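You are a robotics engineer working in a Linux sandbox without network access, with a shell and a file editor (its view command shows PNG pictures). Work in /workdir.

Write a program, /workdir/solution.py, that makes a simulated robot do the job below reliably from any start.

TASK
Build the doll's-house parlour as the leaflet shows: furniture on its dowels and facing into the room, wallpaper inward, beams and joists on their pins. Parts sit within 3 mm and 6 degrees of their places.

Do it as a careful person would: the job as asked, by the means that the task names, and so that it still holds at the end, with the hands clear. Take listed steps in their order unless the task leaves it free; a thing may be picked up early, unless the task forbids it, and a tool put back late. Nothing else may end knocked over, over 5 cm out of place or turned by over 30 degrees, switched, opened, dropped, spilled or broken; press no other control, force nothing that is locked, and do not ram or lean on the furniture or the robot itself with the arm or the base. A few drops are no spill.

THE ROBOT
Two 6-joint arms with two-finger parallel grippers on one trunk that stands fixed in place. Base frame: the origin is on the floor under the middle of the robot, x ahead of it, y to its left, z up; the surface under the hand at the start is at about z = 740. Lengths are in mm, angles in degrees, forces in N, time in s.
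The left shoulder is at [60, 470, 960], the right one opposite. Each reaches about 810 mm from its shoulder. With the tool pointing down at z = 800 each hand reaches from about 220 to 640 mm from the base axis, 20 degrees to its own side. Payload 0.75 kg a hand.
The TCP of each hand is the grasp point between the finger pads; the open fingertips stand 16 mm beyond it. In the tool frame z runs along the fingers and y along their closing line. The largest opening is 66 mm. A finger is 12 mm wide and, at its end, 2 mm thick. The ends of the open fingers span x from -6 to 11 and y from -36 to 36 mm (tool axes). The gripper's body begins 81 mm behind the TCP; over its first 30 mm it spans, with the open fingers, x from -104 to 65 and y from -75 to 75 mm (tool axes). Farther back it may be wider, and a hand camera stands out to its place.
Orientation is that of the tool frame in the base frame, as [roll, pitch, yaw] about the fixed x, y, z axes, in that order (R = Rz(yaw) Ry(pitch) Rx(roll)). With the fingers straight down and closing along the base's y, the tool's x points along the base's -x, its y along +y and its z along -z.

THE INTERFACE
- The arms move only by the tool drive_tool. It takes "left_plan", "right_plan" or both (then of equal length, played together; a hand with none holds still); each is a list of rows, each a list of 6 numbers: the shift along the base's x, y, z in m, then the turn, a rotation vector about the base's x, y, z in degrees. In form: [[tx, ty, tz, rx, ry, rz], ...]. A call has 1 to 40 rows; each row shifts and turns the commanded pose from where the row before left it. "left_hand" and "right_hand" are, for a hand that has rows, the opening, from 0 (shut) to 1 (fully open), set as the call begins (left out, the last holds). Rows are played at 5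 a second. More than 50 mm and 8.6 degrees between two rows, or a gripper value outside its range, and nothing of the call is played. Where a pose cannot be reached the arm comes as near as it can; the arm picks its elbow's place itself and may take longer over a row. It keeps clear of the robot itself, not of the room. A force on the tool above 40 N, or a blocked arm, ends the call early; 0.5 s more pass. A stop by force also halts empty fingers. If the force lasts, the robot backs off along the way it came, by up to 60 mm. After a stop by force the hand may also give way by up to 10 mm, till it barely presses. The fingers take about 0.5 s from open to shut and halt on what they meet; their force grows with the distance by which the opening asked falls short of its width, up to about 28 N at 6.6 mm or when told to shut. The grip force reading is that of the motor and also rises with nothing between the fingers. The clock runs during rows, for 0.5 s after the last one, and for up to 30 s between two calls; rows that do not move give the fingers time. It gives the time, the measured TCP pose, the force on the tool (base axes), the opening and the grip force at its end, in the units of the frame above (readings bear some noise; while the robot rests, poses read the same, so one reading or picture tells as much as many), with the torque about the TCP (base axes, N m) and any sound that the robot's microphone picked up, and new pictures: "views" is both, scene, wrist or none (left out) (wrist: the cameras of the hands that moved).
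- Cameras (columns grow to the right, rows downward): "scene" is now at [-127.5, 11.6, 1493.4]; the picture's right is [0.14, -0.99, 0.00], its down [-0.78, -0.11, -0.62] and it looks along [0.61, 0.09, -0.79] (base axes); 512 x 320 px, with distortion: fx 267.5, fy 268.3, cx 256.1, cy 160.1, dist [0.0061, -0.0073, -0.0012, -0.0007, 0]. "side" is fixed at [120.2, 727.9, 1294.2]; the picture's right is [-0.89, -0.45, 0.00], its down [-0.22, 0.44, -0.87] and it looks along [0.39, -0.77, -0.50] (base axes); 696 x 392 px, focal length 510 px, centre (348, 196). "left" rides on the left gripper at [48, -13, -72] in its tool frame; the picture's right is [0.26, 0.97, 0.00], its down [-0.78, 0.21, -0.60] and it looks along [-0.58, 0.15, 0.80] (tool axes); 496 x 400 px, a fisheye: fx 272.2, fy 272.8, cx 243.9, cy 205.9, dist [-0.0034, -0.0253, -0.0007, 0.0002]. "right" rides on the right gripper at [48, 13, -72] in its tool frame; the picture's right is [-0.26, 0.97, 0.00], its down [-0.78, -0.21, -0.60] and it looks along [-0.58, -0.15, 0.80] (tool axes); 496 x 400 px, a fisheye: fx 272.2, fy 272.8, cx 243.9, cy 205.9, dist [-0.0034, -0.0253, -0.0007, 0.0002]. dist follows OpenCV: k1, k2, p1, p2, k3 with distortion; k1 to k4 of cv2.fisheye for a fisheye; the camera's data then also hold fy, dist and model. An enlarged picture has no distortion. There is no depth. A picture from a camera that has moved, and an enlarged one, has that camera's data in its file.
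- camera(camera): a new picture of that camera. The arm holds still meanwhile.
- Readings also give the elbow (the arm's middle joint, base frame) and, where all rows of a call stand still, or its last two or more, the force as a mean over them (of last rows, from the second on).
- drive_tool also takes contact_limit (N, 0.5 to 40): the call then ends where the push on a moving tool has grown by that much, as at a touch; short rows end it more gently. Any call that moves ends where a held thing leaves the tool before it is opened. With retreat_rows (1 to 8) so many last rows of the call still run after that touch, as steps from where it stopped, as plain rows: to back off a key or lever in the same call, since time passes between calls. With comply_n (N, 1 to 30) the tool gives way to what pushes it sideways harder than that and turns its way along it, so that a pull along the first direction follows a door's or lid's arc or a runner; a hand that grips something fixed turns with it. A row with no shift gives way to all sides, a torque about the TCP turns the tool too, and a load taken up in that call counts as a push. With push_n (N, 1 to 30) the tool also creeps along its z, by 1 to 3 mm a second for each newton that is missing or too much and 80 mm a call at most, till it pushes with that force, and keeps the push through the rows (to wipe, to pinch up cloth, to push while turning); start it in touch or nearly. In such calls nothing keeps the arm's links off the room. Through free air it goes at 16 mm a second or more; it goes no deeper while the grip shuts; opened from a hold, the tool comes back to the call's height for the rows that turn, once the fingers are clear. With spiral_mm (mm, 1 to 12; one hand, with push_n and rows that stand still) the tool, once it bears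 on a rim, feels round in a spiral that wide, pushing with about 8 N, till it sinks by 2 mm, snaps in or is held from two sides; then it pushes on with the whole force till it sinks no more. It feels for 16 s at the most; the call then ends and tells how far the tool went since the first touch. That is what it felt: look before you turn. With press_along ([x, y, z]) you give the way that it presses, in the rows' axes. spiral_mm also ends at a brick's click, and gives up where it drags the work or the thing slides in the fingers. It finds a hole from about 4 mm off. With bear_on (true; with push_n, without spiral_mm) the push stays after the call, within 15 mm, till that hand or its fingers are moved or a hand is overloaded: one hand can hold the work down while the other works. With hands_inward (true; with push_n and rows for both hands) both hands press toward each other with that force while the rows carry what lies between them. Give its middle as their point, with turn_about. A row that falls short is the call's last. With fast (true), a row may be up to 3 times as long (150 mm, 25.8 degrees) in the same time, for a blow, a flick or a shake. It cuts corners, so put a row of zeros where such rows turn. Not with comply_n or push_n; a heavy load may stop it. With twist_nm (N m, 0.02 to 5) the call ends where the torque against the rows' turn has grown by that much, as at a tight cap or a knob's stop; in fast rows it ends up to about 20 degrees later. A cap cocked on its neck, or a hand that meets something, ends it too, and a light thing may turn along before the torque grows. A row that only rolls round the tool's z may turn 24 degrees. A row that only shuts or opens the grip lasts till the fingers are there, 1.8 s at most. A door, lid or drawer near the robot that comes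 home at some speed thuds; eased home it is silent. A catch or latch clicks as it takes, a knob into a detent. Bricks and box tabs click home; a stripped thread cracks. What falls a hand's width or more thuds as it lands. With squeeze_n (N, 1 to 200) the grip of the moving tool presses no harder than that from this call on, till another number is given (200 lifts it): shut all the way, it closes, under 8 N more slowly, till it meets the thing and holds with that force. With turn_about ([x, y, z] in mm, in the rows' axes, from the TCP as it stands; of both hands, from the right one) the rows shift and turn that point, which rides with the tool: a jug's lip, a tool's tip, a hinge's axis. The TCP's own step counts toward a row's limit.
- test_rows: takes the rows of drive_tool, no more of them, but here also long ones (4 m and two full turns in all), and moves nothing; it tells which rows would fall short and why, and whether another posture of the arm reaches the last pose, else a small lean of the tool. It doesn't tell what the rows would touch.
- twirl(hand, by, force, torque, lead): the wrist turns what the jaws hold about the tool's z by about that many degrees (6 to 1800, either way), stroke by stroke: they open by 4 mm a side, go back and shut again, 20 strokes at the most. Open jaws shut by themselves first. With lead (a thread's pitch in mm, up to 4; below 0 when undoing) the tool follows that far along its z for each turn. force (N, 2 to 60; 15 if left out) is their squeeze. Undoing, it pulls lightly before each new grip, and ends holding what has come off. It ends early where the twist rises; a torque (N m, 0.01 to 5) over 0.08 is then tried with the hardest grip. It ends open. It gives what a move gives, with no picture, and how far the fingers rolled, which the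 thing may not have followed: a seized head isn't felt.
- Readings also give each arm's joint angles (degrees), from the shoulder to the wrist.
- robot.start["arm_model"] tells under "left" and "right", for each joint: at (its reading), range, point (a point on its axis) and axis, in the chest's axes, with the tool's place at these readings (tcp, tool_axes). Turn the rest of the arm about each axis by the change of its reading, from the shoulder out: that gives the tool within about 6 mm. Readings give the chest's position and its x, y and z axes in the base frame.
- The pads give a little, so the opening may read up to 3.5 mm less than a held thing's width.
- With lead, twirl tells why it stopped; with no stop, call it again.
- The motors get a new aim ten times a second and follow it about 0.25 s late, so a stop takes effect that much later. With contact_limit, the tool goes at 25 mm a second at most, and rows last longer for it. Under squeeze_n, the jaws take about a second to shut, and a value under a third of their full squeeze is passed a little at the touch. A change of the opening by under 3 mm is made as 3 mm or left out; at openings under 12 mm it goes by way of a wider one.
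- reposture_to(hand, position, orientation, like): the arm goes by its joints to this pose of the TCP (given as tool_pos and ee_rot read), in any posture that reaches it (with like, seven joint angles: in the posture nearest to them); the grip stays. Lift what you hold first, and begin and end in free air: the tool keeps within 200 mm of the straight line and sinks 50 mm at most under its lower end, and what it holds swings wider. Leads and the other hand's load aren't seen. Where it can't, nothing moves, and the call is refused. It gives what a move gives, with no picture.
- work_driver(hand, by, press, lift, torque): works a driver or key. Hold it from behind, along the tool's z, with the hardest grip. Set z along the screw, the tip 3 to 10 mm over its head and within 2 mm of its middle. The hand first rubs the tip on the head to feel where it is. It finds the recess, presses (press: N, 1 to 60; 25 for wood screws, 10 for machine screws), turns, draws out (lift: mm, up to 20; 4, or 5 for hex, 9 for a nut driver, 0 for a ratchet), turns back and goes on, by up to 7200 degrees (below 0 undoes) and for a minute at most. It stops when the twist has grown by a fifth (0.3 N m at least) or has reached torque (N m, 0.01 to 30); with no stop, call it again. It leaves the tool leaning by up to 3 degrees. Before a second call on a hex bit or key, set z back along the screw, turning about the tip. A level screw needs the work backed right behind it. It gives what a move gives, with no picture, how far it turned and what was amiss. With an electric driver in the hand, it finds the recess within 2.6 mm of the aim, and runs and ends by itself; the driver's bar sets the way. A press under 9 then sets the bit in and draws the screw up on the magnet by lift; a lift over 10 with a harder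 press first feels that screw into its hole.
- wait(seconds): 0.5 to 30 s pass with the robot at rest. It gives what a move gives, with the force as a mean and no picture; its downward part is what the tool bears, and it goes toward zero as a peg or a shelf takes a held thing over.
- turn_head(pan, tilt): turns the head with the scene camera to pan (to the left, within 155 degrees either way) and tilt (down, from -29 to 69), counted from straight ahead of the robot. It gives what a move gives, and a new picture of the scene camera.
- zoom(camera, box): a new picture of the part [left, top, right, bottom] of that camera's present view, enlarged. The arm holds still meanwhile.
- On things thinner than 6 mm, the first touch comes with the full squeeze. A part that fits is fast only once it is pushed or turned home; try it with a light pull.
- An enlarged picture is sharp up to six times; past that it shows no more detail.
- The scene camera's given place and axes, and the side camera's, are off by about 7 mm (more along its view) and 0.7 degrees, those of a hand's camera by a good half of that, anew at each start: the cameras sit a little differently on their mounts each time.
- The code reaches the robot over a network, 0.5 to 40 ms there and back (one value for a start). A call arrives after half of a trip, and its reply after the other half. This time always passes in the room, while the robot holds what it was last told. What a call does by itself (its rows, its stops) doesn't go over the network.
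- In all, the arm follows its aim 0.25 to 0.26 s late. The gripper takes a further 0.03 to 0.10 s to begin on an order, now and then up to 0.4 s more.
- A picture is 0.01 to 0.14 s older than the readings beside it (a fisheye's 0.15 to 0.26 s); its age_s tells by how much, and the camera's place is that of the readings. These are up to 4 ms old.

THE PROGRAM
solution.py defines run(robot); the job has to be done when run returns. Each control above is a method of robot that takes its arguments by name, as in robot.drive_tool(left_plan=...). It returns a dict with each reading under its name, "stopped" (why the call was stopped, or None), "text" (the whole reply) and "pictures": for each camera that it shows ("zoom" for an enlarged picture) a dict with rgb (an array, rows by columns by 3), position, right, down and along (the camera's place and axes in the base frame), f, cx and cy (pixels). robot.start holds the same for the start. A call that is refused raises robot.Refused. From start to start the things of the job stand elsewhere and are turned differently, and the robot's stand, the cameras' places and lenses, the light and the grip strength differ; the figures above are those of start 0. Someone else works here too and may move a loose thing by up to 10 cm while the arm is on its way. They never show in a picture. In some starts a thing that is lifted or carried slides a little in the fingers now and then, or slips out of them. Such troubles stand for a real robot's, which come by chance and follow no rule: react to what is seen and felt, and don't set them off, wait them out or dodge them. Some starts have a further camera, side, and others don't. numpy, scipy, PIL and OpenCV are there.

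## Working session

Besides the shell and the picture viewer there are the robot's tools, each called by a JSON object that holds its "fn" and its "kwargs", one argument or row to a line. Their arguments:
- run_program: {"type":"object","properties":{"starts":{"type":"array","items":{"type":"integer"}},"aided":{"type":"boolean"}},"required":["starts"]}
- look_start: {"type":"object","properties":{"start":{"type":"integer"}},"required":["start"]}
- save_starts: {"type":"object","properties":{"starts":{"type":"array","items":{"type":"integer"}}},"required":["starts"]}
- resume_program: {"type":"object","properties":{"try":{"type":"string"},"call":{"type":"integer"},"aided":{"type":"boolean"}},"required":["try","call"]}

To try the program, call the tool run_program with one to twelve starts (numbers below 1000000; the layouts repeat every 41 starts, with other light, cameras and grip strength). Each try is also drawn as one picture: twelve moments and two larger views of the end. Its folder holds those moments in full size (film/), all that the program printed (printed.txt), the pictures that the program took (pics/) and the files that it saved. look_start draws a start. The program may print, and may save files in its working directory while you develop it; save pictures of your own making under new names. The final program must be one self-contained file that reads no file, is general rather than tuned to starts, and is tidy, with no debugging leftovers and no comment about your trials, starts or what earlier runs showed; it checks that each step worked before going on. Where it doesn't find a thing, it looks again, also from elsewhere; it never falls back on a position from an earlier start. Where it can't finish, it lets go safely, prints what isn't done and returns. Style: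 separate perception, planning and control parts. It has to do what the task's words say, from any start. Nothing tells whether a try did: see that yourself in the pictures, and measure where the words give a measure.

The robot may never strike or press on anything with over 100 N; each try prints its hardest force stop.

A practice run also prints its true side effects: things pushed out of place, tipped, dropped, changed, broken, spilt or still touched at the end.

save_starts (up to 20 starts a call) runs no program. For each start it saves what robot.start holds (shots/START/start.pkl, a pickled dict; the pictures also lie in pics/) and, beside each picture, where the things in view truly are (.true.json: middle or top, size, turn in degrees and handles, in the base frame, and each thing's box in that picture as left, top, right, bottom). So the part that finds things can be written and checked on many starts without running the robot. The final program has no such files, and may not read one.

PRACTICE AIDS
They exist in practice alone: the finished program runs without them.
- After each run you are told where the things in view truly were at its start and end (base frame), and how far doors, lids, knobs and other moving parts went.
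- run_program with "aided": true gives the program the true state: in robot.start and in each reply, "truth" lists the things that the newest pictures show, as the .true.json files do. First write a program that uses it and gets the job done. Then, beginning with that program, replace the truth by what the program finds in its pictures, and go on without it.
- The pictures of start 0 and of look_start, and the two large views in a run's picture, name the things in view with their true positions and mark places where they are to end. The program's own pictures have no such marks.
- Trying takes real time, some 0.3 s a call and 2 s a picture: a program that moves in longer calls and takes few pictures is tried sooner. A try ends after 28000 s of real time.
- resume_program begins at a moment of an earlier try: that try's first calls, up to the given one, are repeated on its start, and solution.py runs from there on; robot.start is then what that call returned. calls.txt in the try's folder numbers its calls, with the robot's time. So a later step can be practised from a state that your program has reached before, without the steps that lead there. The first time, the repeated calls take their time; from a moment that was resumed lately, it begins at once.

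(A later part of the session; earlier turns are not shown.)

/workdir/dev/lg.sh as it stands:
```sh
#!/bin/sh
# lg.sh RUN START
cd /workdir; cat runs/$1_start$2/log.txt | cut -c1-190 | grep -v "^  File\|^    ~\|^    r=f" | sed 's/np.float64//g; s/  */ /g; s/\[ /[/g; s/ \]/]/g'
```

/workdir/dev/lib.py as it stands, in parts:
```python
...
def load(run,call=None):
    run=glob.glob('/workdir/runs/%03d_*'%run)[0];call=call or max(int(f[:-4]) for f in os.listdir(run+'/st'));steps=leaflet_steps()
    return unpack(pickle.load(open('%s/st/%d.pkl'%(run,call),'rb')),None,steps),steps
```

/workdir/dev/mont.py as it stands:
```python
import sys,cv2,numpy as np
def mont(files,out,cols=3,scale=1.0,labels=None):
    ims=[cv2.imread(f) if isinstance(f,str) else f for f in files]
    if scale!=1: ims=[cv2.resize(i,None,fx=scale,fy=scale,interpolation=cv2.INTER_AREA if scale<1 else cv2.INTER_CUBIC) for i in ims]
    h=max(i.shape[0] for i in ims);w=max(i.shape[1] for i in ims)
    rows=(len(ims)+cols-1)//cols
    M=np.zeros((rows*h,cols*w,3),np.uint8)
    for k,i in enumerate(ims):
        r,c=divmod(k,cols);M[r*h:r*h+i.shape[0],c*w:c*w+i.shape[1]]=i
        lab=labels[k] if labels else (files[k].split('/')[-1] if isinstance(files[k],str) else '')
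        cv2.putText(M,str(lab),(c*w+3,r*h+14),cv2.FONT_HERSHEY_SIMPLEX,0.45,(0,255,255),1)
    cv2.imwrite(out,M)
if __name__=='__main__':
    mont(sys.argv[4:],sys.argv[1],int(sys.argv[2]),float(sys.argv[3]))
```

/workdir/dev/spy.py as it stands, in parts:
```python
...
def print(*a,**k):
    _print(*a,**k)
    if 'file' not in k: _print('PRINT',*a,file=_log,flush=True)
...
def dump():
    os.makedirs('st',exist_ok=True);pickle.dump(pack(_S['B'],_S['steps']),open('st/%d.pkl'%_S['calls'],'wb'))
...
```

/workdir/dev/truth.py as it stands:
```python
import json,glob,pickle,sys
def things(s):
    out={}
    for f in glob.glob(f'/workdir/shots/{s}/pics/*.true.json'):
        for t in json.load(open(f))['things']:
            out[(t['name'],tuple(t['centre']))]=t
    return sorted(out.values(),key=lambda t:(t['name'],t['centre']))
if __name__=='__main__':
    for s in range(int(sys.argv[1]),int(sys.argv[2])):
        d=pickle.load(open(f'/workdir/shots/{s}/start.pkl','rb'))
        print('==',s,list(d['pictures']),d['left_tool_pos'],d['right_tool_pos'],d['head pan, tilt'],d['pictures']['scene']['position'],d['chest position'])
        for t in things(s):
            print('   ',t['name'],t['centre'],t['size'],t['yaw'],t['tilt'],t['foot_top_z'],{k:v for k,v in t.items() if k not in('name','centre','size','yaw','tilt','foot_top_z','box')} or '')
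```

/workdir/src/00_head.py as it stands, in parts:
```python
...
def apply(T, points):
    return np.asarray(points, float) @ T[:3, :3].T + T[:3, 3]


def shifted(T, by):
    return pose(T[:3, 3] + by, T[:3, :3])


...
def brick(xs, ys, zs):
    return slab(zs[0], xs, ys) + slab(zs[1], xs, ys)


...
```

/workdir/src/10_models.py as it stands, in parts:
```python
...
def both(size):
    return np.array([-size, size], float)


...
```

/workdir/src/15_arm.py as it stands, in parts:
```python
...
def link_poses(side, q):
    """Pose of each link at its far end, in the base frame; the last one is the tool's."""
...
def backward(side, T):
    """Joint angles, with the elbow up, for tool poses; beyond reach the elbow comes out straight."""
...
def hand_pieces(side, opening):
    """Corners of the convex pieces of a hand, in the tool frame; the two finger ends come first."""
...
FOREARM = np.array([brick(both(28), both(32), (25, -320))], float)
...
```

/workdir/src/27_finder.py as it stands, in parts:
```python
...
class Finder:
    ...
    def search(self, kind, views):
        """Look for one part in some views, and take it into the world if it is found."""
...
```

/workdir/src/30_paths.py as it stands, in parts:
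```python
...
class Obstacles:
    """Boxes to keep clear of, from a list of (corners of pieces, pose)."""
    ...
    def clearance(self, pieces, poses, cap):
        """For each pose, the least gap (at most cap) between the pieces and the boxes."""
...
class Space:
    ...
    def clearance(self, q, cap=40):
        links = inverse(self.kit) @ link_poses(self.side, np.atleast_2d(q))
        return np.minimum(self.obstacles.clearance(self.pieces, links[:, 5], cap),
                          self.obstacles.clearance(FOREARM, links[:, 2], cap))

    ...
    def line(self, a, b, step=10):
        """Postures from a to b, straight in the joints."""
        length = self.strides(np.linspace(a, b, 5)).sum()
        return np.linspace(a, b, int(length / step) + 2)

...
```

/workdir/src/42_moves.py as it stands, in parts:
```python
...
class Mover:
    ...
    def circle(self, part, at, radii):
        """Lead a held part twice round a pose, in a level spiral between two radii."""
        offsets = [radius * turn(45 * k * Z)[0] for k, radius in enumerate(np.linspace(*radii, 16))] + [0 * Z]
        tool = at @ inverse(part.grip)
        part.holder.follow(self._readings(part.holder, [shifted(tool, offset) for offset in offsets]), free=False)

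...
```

{"fn": "run_program", "kwargs": {
  "starts": [0],
  "aided": true
}}

```text
start 0: the program ran to its end; ended at 8 s after 262 calls; force stops 0; side effects: none; picture: runs/024_start0/film.png
truly, at the start (base frame, mm): model fireplace middle [436.0, -81.0, 776.0], turned 46.0 degrees; model dresser middle [442.0, -399.0, 779.0], turned 26.0 degrees; model longcase clock middle [468.0, -332.0, 792.0], turned -90.0 degrees; round model table middle [380.0, -183.0, 766.0], turned -89.0 degrees; model armchair middle [444.0, -211.0, 772.0], turned -165.0 degrees; slotted corner post middle [415.0, 370.0, 819.0], turned -90.0 degrees; slotted corner post middle [415.0, 318.0, 819.0], turned -90.0 degrees; slotted corner post middle [415.0, 266.0, 819.0], turned -90.0 degrees; slotted corner post middle [415.0, 214.0, 819.0], turned -90.0 degrees; long wall panel middle [656.0, 292.0, 804.0], turned -90.0 degrees; window wall panel middle [587.0, 292.0, 804.0], turned -90.0 degrees; door wall panel middle [513.0, 292.0, 804.0], turned -90.0 degrees; long ceiling beam middle [662.0, -255.0, 767.0], turned -90.0 degrees; pale ceiling joist middle [566.0, -256.0, 762.0], turned -90.0 degrees; long ceiling beam middle [614.0, -255.0, 767.0], turned -90.0 degrees; pale ceiling joist middle [523.0, -255.0, 762.0], turned -90.0 degrees
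truly, at the end (base frame, mm): model fireplace middle [436.0, -81.0, 776.0], turned 46.0 degrees; model dresser middle [442.0, -399.0, 779.0], turned 26.0 degrees; model longcase clock middle [468.0, -332.0, 792.0], turned -90.0 degrees; round model table middle [380.0, -183.0, 766.0], turned -89.0 degrees; model armchair middle [444.0, -211.0, 772.0], turned -165.0 degrees; slotted corner post middle [415.0, 370.0, 819.0], turned -90.0 degrees; slotted corner post middle [415.0, 318.0, 819.0], turned -90.0 degrees; slotted corner post middle [415.0, 266.0, 819.0], turned -90.0 degrees; slotted corner post middle [415.0, 214.0, 819.0], turned -90.0 degrees; long wall panel middle [656.0, 292.0, 804.0], turned -90.0 degrees; window wall panel middle [587.0, 292.0, 804.0], turned -90.0 degrees; door wall panel middle [513.0, 292.0, 804.0], turned -90.0 degrees; long ceiling beam middle [662.0, -255.0, 767.0], turned -90.0 degrees; pale ceiling joist middle [566.0, -256.0, 762.0], turned -90.0 degrees; long ceiling beam middle [614.0, -255.0, 767.0], turned -90.0 degrees; pale ceiling joist middle [523.0, -255.0, 762.0], turned -90.0 degrees
left hand would fall short: row 16, 17, 18, 19, 20, 21, 22, 23, 24, 25, 26, 27, 28, 29, 30, 31, 32, 33, 34, 35, 36, 37 (row 16: the arm would meet the robot's body; short by 6.0 mm and 0.0 degrees; no clear posture reaches the last pose from here)
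left hand would fall short: row 16, 17, 18, 19, 20, 21, 22, 23, 24, 25, 26, 27, 28, 29, 30, 31 (row 16: the arm would meet the robot's body; short by 7.0 mm and 0.0 degrees; no clear posture reaches the last pose from here)
left hand would fall short: row 18, 19, 20, 21, 22, 23, 24, 25, 26, 27, 28, 29, 30, 31, 32, 33, 34 (row 18: the arm would meet the robot's body; short by 4.0 mm and 0.0 degrees; no clear posture reaches the last pose from here)
left hand would fall short: row 22, 23, 24, 25, 26, 27, 28, 29, 30, 31, 32, 33, 34, 35, 36, 37 (row 22: the arm would meet the robot's body; short by 8.0 mm and 0.0 degrees; no clear posture reaches the last pose from here; it does with the tool turned by [15.0, -1.0, -2.0] degrees about the base axes)
```

```bash
cd /workdir && cat > dev/b2.py <<'E'
from lib import *
import re
out=pickle.load(open('runs/024_start0/probe.pkl','rb'));D=[];free=[]
for way,t in out:
    m=re.search(r"\(row (\d+): ([^;]*); short by ([\d.]+) mm",t)
    if not m: free.append(way[-1]);continue
    k=int(m[1])-1
    if 'body' not in m[2] or k<4: print('other',k,m[2]);continue
    T=shifted(way[k],min(float(m[3]),7)*X);D.append(T)
D=np.array(D);print(len(D),len(free));pickle.dump((D,np.array(free)),open('dev/body.pkl','wb'))
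q=backward(1,D);L=link_poses(1,q);W=L[:,2,:3,3]
o=np.argsort(W[:,2])
import matplotlib;matplotlib.use('Agg');import matplotlib.pyplot as plt
f,a=plt.subplots(1,3,figsize=(15,5))
s=a[0].scatter(W[:,0],W[:,2],c=W[:,1]);plt.colorbar(s);a[0].set_title('wrist x z, c=y');a[0].grid()
s=a[1].scatter(W[:,1],W[:,0],c=W[:,2]);plt.colorbar(s);a[1].set_title('y x c=z');a[1].grid()
s=a[2].scatter(W[:,0],W[:,2],c=D[:,0,2]);plt.colorbar(s);a[2].set_title('c=toolz.x');a[2].grid()
plt.savefig('v/a.png',dpi=80)
E
python3 dev/b2.py 2>&1 | sort | uniq -c | tail
```

```text
      1     ^^^^^^^^^^^^^^^^^
      1     import matplotlib;matplotlib.use('Agg');import matplotlib.pyplot as plt
      1   File "/workdir/dev/b2.py", line 13, in <module>
      1 140 102
      1 ModuleNotFoundError: No module named 'matplotlib'
      1 Traceback (most recent call last):
     18 other 3 the arm would meet the robot's body
```

```bash
cd /workdir && cat > dev/b3.py <<'E'
from lib import *
D,F=pickle.load(open('dev/body.pkl','rb'))
im=np.full((520,1300,3),255,np.uint8)
for S,filled in((D,-1),(F,1)):
  q=backward(1,S);L=link_poses(1,q);W=L[:,2,:3,3]
  for w,T in zip(W,S):
    c=cv2.applyColorMap(np.uint8([[np.clip((w[1]+100)/660*255,0,255)]]),cv2.COLORMAP_JET)[0,0].tolist()
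    cv2.circle(im,(int(w[0]*1.5),int((1130-w[2])*1.5)),4,c,filled)
    c=cv2.applyColorMap(np.uint8([[np.clip((w[2]-800)/320*255,0,255)]]),cv2.COLORMAP_JET)[0,0].tolist()
    cv2.circle(im,(int(560+w[1]+100),int(500-w[0]*1.4)),4,c,filled)
for x in range(0,350,50): cv2.line(im,(int(x*1.5),0),(int(x*1.5),520),(200,200,200));cv2.line(im,(560,int(500-x*1.4)),(1300,int(500-x*1.4)),(200,200,200))
for z in range(800,1150,50): cv2.line(im,(0,int((1130-z)*1.5)),(500,int((1130-z)*1.5)),(200,200,200))
cv2.imwrite('v/a.png',im)
E
python3 dev/b3.py
```

```text
(no output)
```

View /workdir/v/a.png

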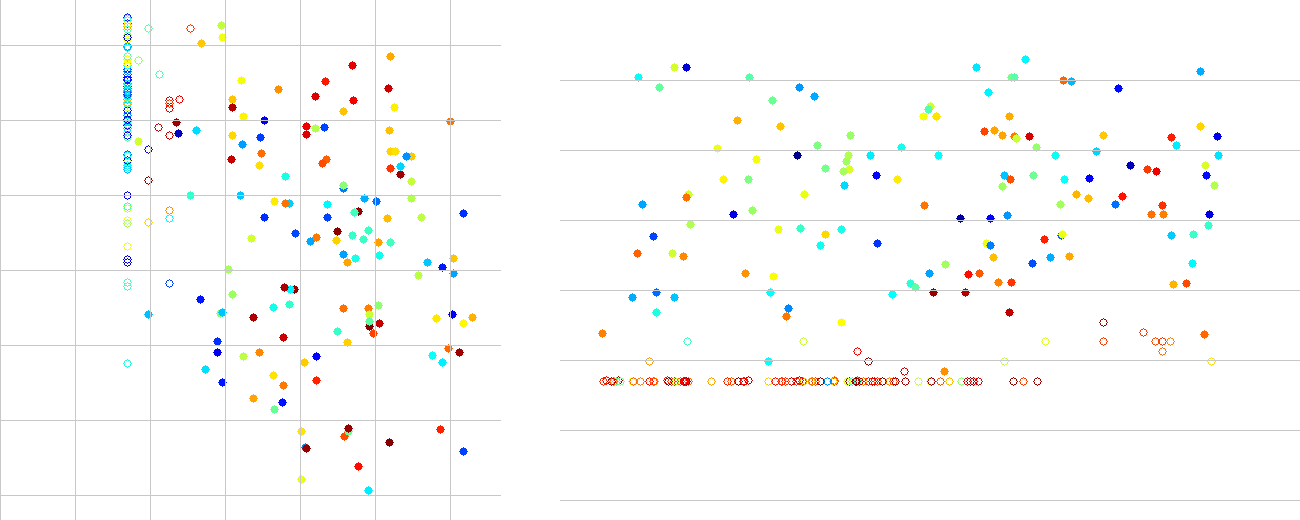

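```bash
cd /workdir && cat > dev/b4.py <<'E'
from lib import *
from scipy.optimize import least_squares
D,F=pickle.load(open('dev/body.pkl','rb'))
def clear(p,S,each=False):
    L=link_poses(1,backward(1,S))
    ob=Obstacles([(np.array([brick((-100,p[0]),both(p[3]),(p[1],p[2])),brick((-100,p[4]),470+both(p[5]),(p[1],p[6]))],float),np.eye(4))])
    P=hand_pieces(1,66)
    c=np.array([ob.clearance(P[k:k+1],L[:,5],80) for k in range(8)]+[ob.clearance(FOREARM,L[:,2],80)])
    return c if each else c.min(0)
best=None
for p0 in([120,850,960,550,130,70,1050],[120,600,950,550,130,70,1020],[100,900,960,550,100,50,1050]):
    r=least_squares(lambda p:clear(p,D),p0,loss='soft_l1',f_scale=4,diff_step=1e-3);print(r.x,r.cost)
    if best is None or r.cost<best.cost: best=r
p=best.x;c=clear(p,D,True);m=c.min(0);w=c.argmin(0);W=link_poses(1,backward(1,D))[:,2,:3,3]
for k in range(9): print(k,np.sort(m[w==k]).round())
for i in np.argsort(-m)[:12]: print(m[i].round(),w[i],W[i].round(),D[i,:3,2],backward(1,D[i]).round())
print(np.sort(clear(p,F)).round())
E
python3 dev/b4.py
```

```text
[161.5  443.18 865.19 695.55 158.49  68.27 803.63] 6637.461350487079
[  170.51 -2282.12   836.95   741.96   138.87    61.02   947.68] 3266.69465234338
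[ 175.25  833.13  833.13 2210.77  136.58   27.94  995.82] 2705.9958976353
0 [-13. -11.  -9.   1.   2.   2.   2.   2.   3.   3.   3.   4.   4.   4.   5.  12.  23.]
1 [-13. -12.  -4.  -1.   1.   1.   2.   2.   2.   3.   3.   3.   4.   7.  11.  15.]
2 [-2. -2. -0. -0.  0.  1.  1.  2.  3.  4.  5. 11. 12. 20.]
3 [-4. -2. -1. -1. -0. -0.  0.  2.  2.  3.  5.  6.  8.  8.]
4 [-36. -26. -11.  -9.  -6.  -6.  -5.  -5.  -4.  -4.  -3.  -2.  -1.  -1.   2.   2.   2.   8.   9.   9.  11.  11.  16.]
5 [-32. -15. -14. -14. -12. -12. -12. -12. -11. -10.  -6.  -6.  -6.  -6.  -4.  -3.  -3.  -3.  -2.  -2.  -1.  -1.   1.   3.   3.   5.  10.  11.  21.  27.]
6 [-24. -12.  -9.  -6.  -3.  -3.  -2.   0.   2.   3.]
7 [-20. -17. -14. -13. -13. -10.  -8.  -7.  -6.   3.   5.  13.  13.  22.]
8 [-15. -15.]
27.0 5 [274. 264. 998.] [-0.76  0.46 -0.46] [ 44.  12. 132.  11.  98. -28.]
23.0 0 [ 263.  324. 1059.] [-0.38  0.38 -0.84] [ 36.  -5. 139.  -5.  79. -69.]
22.0 7 [239. 471. 819.] [0.29 0.94 0.16] [  -0.   50.  147. -104.  104.  -28.]
21.0 5 [ 173.  334. 1020.] [-0.97 -0.04 -0.25] [ 50. -10. 155.  51.  98. 144.]
20.0 2 [309. 317. 914.] [-0.51  0.85 -0.14] [ 32.  28. 133. -27.  99.  31.]
16.0 4 [ 215.  428. 1021.] [-0.59 -0.59 -0.55] [ 15. -14. 158.  48.  78. -44.]
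15.0 1 [ 264.  334. 1029.] [-0.61  0.09 -0.78] [ 34.  -1. 142.  16.  76. -14.]
13.0 7 [173. 391. 895.] [0.97 0.18 0.18] [  35.   31.  162. -132.  109.   79.]
13.0 7 [232. 217. 842.] [-0.02 -1.    0.01] [ 56.  43. 126. 144.  81. -58.]
12.0 0 [ 260.  342. 1029.] [-0.28  0.34 -0.9 ] [ 33.  -2. 143.  -8.  64. -63.]
12.0 2 [291. 329. 918.] [-0.51  0.86  0.01] [ 31.  26. 137. -29. 106.  11.]
11.0 5 [168. 285. 971.] [0.34 0.93 0.13] [ 60.   8. 150. -55. 111. -44.]
[-20. -14.  -7.  -6.  -2.  -2.   6.   7.  10.  10.  12.  13.  15.  15.  16.  17.  17.  18.  20.  20.  21.  22.  24.  24.  24.  25.  27.  29.  29.  29.  30.  31.  31.
  32.  32.  33.  36.  39.  40.  43.  44.  44.  45.  46.  46.  46.  49.  50.  50.  52.  52.  54.  54.  56.  56.  58.  59.  60.  66.  67.  67.  69.  69.  70.  73.  73.
  75.  76.  77.  77.  80.  80.  80.  80.  80.  80.  80.  80.  80.  80.  80.  80.  80.  80.  80.  80.  80.  80.  80.  80.  80.  80.  80.  80.  80.  80.  80.  80.  80.
  80.  80.  80.]
```

```bash
cd /workdir && cat > dev/b5.py <<'E'
from lib import *
D,F=pickle.load(open('dev/body.pkl','rb'))
ims=[]
for ylo,yhi in((-200,150),(150,370),(370,700)):
  im=np.zeros((700,420,3),np.uint8)
  for S,col in((F,(90,90,90)),(D,(0,200,0))):
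    for L in link_poses(1,backward(1,S)):
      for pc in list(apply(L[5],hand_pieces(1,66)))+list(apply(L[2],FOREARM)):
        if ylo<pc[:,1].mean()<yhi or (np.ptp(pc[:,1])>150 and pc[:,1].max()>ylo+50 and pc[:,1].min()<yhi-50 and 0):
            h=cv2.convexHull(np.int32(np.c_[pc[:,0]*1.3,(1150-pc[:,2])*1.3]));cv2.polylines(im,[h],True,col)
  for x in range(0,350,50): cv2.line(im,(int(x*1.3),0),(int(x*1.3),700),(0,0,200))
  for z in range(650,1150,50): cv2.line(im,(0,int((1150-z)*1.3)),(420,int((1150-z)*1.3)),(0,0,200));cv2.putText(im,str(z),(0,int((1150-z)*1.3)),0,.4,(255,255,255))
  ims.append(im)
cv2.imwrite('v/a.png',np.hstack(ims))
E
python3 dev/b5.py
```

```text
(no output)
```

View /workdir/v/a.png

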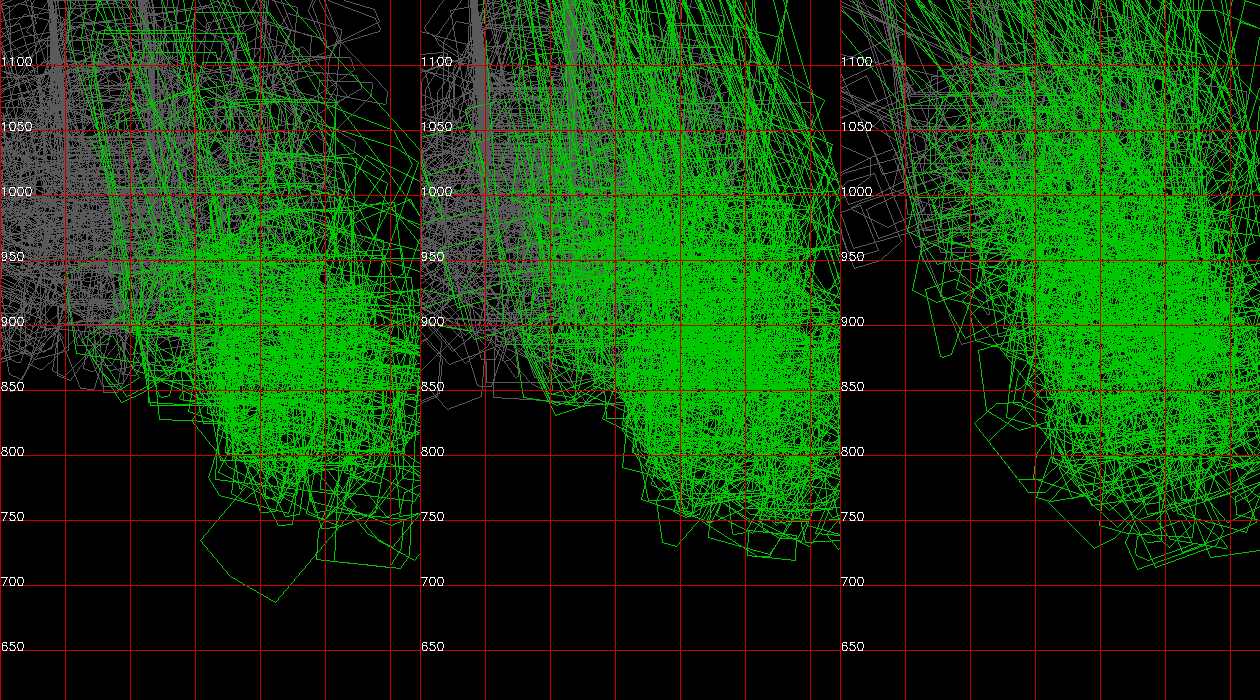

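```bash
cd /workdir && cat >> dev/b4.py <<'E'
for p in([183,600,845,700,150,50,1015],[186,600,848,700,155,55,1020]):
    m=clear(p,D);print(np.sort(m).round()[::-1][:40], np.median(m))
E
python3 dev/b4.py | tail -4; dev/lg.sh 023 24 | grep -B12 -A14 "lies otherwise" | cut -c1-170; dev/lg.sh 023 24 | grep -B22 -A3 "LOWER joist False \[4.25" | cut -c1-170
```

```text
  80.  80.  80.]
[13.  7.  3.  3.  0. -1. -1. -1. -3. -5. -5. -5. -5. -5. -6. -6. -6. -6. -6. -6. -6. -7. -7. -7. -7. -7. -7. -7. -8. -8. -8. -8. -8. -8. -9. -9. -9. -9. -9. -9.] -14.535300447787751
[  9.   3.   0.  -3.  -4.  -5.  -6.  -6.  -6.  -8.  -8.  -8.  -8.  -9.  -9.  -9.  -9. -10. -10. -10. -10. -10. -10. -10. -10. -11. -11. -11. -11. -11. -11. -12. -12.
 -12. -12. -12. -13. -13. -13. -13.] -17.96063995361328
 measure#299 door wall d [-0.06 0.42 0.69 -0.45 -0.07 -0.13] ('sh 0.77', [216, 348]) [0.17 0.23 0.2 0.15 0.12 0.11] at [-44.58 275.1 31.32] lean 3.6 yaw -90.3
 locate door wall held 2.51 2 d [-0.06 0.42 0.69 -0.45 -0.07 -0.13]
 plan door wall 3.9 ['l w4 at[-40 0 47] tilt70 az-89', 'r w4 at[0 0 99] tilt20 az-0'] 1.4s
 travel l err [1.41 0. -1.53 0.01 -0.11 0.05] q [70. 47. 54. -26. 43. 24.] t 993 c514
 travel r err [-0.05 0.52 -0.89 -0.06 0.04 0.28] q [16. 19. 100. 48. 80. 50.] t 996 c515
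 look r [-0.14 -0.69 -0.58 -0.08 -0.09 0.13] sd [0.5 0.47 0.49 0.07 0.11 0.07]
 look l [0.73 0.72 0.44 -0.03 -0.07 0.1] sd [0.38 0.41 0.48 0.08 0.09 0.07]
 measure#300 door wall d [1.14 -0.36 -1.8 0.16 0.45 -0.11] ('sh 0.68', [216, 192]) [0.39 0.45 0.45 0.24 0.19 0.12] at [-147.79 -64.54 91.12] lean 31.5 yaw -50.5
 measure#301 door wall d [2. 0.69 -4.29 -0.89 -0.18 -0.51] ('sh 0.55', [143, 182]) [0.39 0.46 0.62 0.32 0.24 0.14] at [-130.57 -116.99 180.54] lean 149.7 yaw -51.0
 measure#302 door wall d [2.63 -0.41 -5.41 -0.41 -0.01 -0.26] ('sh 0.78', [288, 177]) [0.38 0.45 0.61 0.31 0.24 0.14] at [-146.71 -64.86 87.42] lean 30.8 yaw 129.4
 measure#303 door wall d [1.92 -0.09 -4.93 -0.68 -0.18 -0.43] ('sh 0.73', [182, 227]) [0.35 0.43 0.53 0.28 0.21 0.13] at [-130.24 -117.5 179.99] lean 149.5 yaw 129.2
 locate door wall held 1.33 2 d [2.22 -0.68 -5.5 27.78 -88.42 153.98]
PRINT Trying again: the door wall lies otherwise than was thought
RECOVER c516
 open r 28.0 -> 28.2 grip 0.0 F [0.9 0.7 -0.8]
 score post [-64. -100. 72.] head 0.00
 score post [-65. 100. 73.] head 0.00
 score table [-18. 32. 34.] head 0.00
 score armchair [-14. -42. 40.] head 0.00
 plan door wall 4.7 ['l w4 at[44 1 51] tilt41 az-44', 'r w4 at[8 0 99] tilt0 az180'] 1.5s
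 travel l err [-0.58 -1.29 3.36 -0.49 -0.05 -0.16] q [71. 46. 58. -29. 36. 39.] t 1009 c521
 travel r err [-1.88 1.5 -0.18 -0.38 -0.22 0.16] q [29. 17. 89. 21. 81. 74.] t 1012 c522
 look r [-0.75 -0.17 0.12 -0.16 -0.04 0.14] sd [0.49 0.54 0.4 0.07 0.1 0.09]
 look l [0.25 0.43 -0.23 -0. -0.01 0.03] sd [0.37 0.38 0.46 0.06 0.08 0.07]
 measure#304 door wall d [0. -0.2 0.29 -0.09 -0.36 -0.03] ('sh 0.79', [313, 164]) [0.3 0.36 0.57 0.28 0.27 0.12] at [-154.64 -83.31 88.84] lean 24.0 yaw 131.4
 measure#305 door wall d [-0.64 -0.01 0.3 -0.2 -0.46 -0.08] ('sh 0.61', [166, 170]) [0.31 0.37 0.58 0.29 0.29 0.12] at [-127.22 -117.33 186.93] lean 156.2 yaw -48.6
 measure#306 door wall d [-0.89 -0.5 0.13 -0.3 -0.56 -0.14] ('sh 0.70', [211, 199]) [0.44 0.47 0.62 0.26 0.25 0.11] at [-127.09 -117.48 186.77] lean 156.3 yaw 131.3
 look r [0.72 -0.26 0.96 -0.14 -0.22 0.08] sd [0.43 0.37 0.46 0.06 0.09 0.07]
 measure#373 joist d [0.04 -0.26 0.5 0.53 -1.12 0.3] ('sh 0.63', [60, 42]) [0.6 0.27 0.77 0.74 0.4 0.17] at [-0.76 -38.7 161.15] lean 1.3 yaw 179.9
 measure#374 joist d [-0.76 -0.49 -0.19 0.63 -0.07 0.07] ('sh 0.62', [54, 40]) [1.09 0.28 0.86 0.79 0.42 0.17] at [-1.59 -38.86 169.2] lean 179.7 yaw 179.7
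 measure#375 joist d [1.32 -1.1 4.55 0.29 -6.43 -0.61] ('sh 0.62', [56, 41]) [0.6 0.28 0.8 0.79 0.4 0.16] at [-1.33 -39.53 157.17] lean 2.4 yaw 179.1
 measure#376 joist d [-1.46 -0.13 -0.12 0.41 7.07 0.5] ('sh 0.63', [60, 42]) [0.61 0.27 0.76 0.75 0.4 0.17] at [-0.61 -38.57 161.83] lean 2.1 yaw -179.9
 locate joist held 0.60 2 d [0.04 -0.26 0.5 0.53 -1.12 0.3]
 travel l err [-2.98 0.15 -0.47 0.26 0.28 -0.] q [36. 28. 107. 124. 49. -40.] t 1287 c670
 measure#377 joist d [-0.13 -0.3 -1.05 -0.44 0.89 -0.24] ('sh 0.63', [59, 43, 80]) [0.37 0.25 0.33 0.58 0.19 0.15] at [-1.23 -39.42 160.55] lean 0.6 yaw 179.7
 measure#378 joist d [-0. -0.23 -1.09 -0.47 0.9 -0.24] ('sh 0.63', [54, 39, 83]) [0.5 0.25 0.33 0.59 0.19 0.15] at [-1.29 -39.34 169.26] lean 179.4 yaw 179.7
 locate joist held 0.92 3 d [-0.13 -0.3 -1.05 -0.44 0.89 -0.24]
 glide r by [1.3 3.2 -8.6] err [-0.91 -0.13 -1.12 -0.18 0.13 -0.23] F [-1.2 -1. -0.7] op 11.8
 measure#379 joist d [0.05 -0.01 0.06 0.23 0.05 -0.01] ('sh 0.68', [59, 47, 84]) [0.34 0.24 0.31 0.6 0.2 0.15] at [-0.77 -36.4 151.03] lean 0.1 yaw 179.8
 locate joist held 1.00 3 d [0.05 -0.01 0.06 0.23 0.05 -0.01]
 glide r by [0.7 0.4 -0.1] err [-0.02 -0.39 0.22 0.02 -0.05 -0.1] F [-2. -1.8 -0.5] op 11.8
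 glide r by [0. 0.4 -10.2] err [1.66 0.98 1.41 0.16 -0.19 0.06] F [0.2 -0.6 0.1] op 11.8
 ENGAGE joist True [1.72 1.04 4.83 0.16 -0.19 0.06] e0 s0 l0 c678
 glide r by [-1.7 -1. -8.8] err [2.33 2.05 5.21 0.45 -0.6 -0.03] F [-1.2 -1. 0.] op 11.8
 measure#380 joist d [-0.16 0.11 -0.06 0.12 0.3 -0.02] ('sh 0.71', [67, 48, 78]) [0.35 0.22 0.32 0.62 0.2 0.15] at [2.15 -33.96 138.53] lean 0.6 yaw 180.0
 locate joist held 1.15 3 d [-0.16 0.11 -0.06 0.12 0.3 -0.02]
 glide r by [-2.1 -1.9 -11.] err [4.06 2.06 11. 0.84 -1.18 -0.04] F [1.8 -0.2 7.2] op 11.8
 measure#381 joist d [-0.1 -0.01 -0.09 -0.55 1. -0.01] ('sh 0.68', [67, 48, 73]) [0.35 0.22 0.31 0.63 0.2 0.15] at [4.25 -33.74 138.46] lean 0.3 yaw 179.9
 locate joist held 1.13 3 d [-0.1 -0.01 -0.09 -0.55 1. -0.01]
 LOWER joist False [4.25 2.26 0.96 0.25 -0.19 -0.05] c684
 glide r by [-0. 0. 13.4] err [2.03 1.96 2.16 0.3 -0.27 -0.09] F [3.4 1.8 -0.1] op 11.8
 glide r by [-6.2 -4.1 -2.1] err [1.59 0.15 0.79 0.26 -0.2 -0.03] F [-2.5 -2.3 -1.6] op 11.8
 measure#382 joist d [0.1 0. 0.27 -0.37 -0.12 0.1] ('sh 0.66', [48, 48, 87]) [0.34 0.24 0.29 0.61 0.19 0.15] at [2.03 -35.71 153.36] lean 0.4 yaw -179.9
```

```bash
cd /workdir && python3 dev/mont.py v/a.png 1 0.8 runs/023_start24/ov/30[02].jpg
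```

```text
(no output)
```

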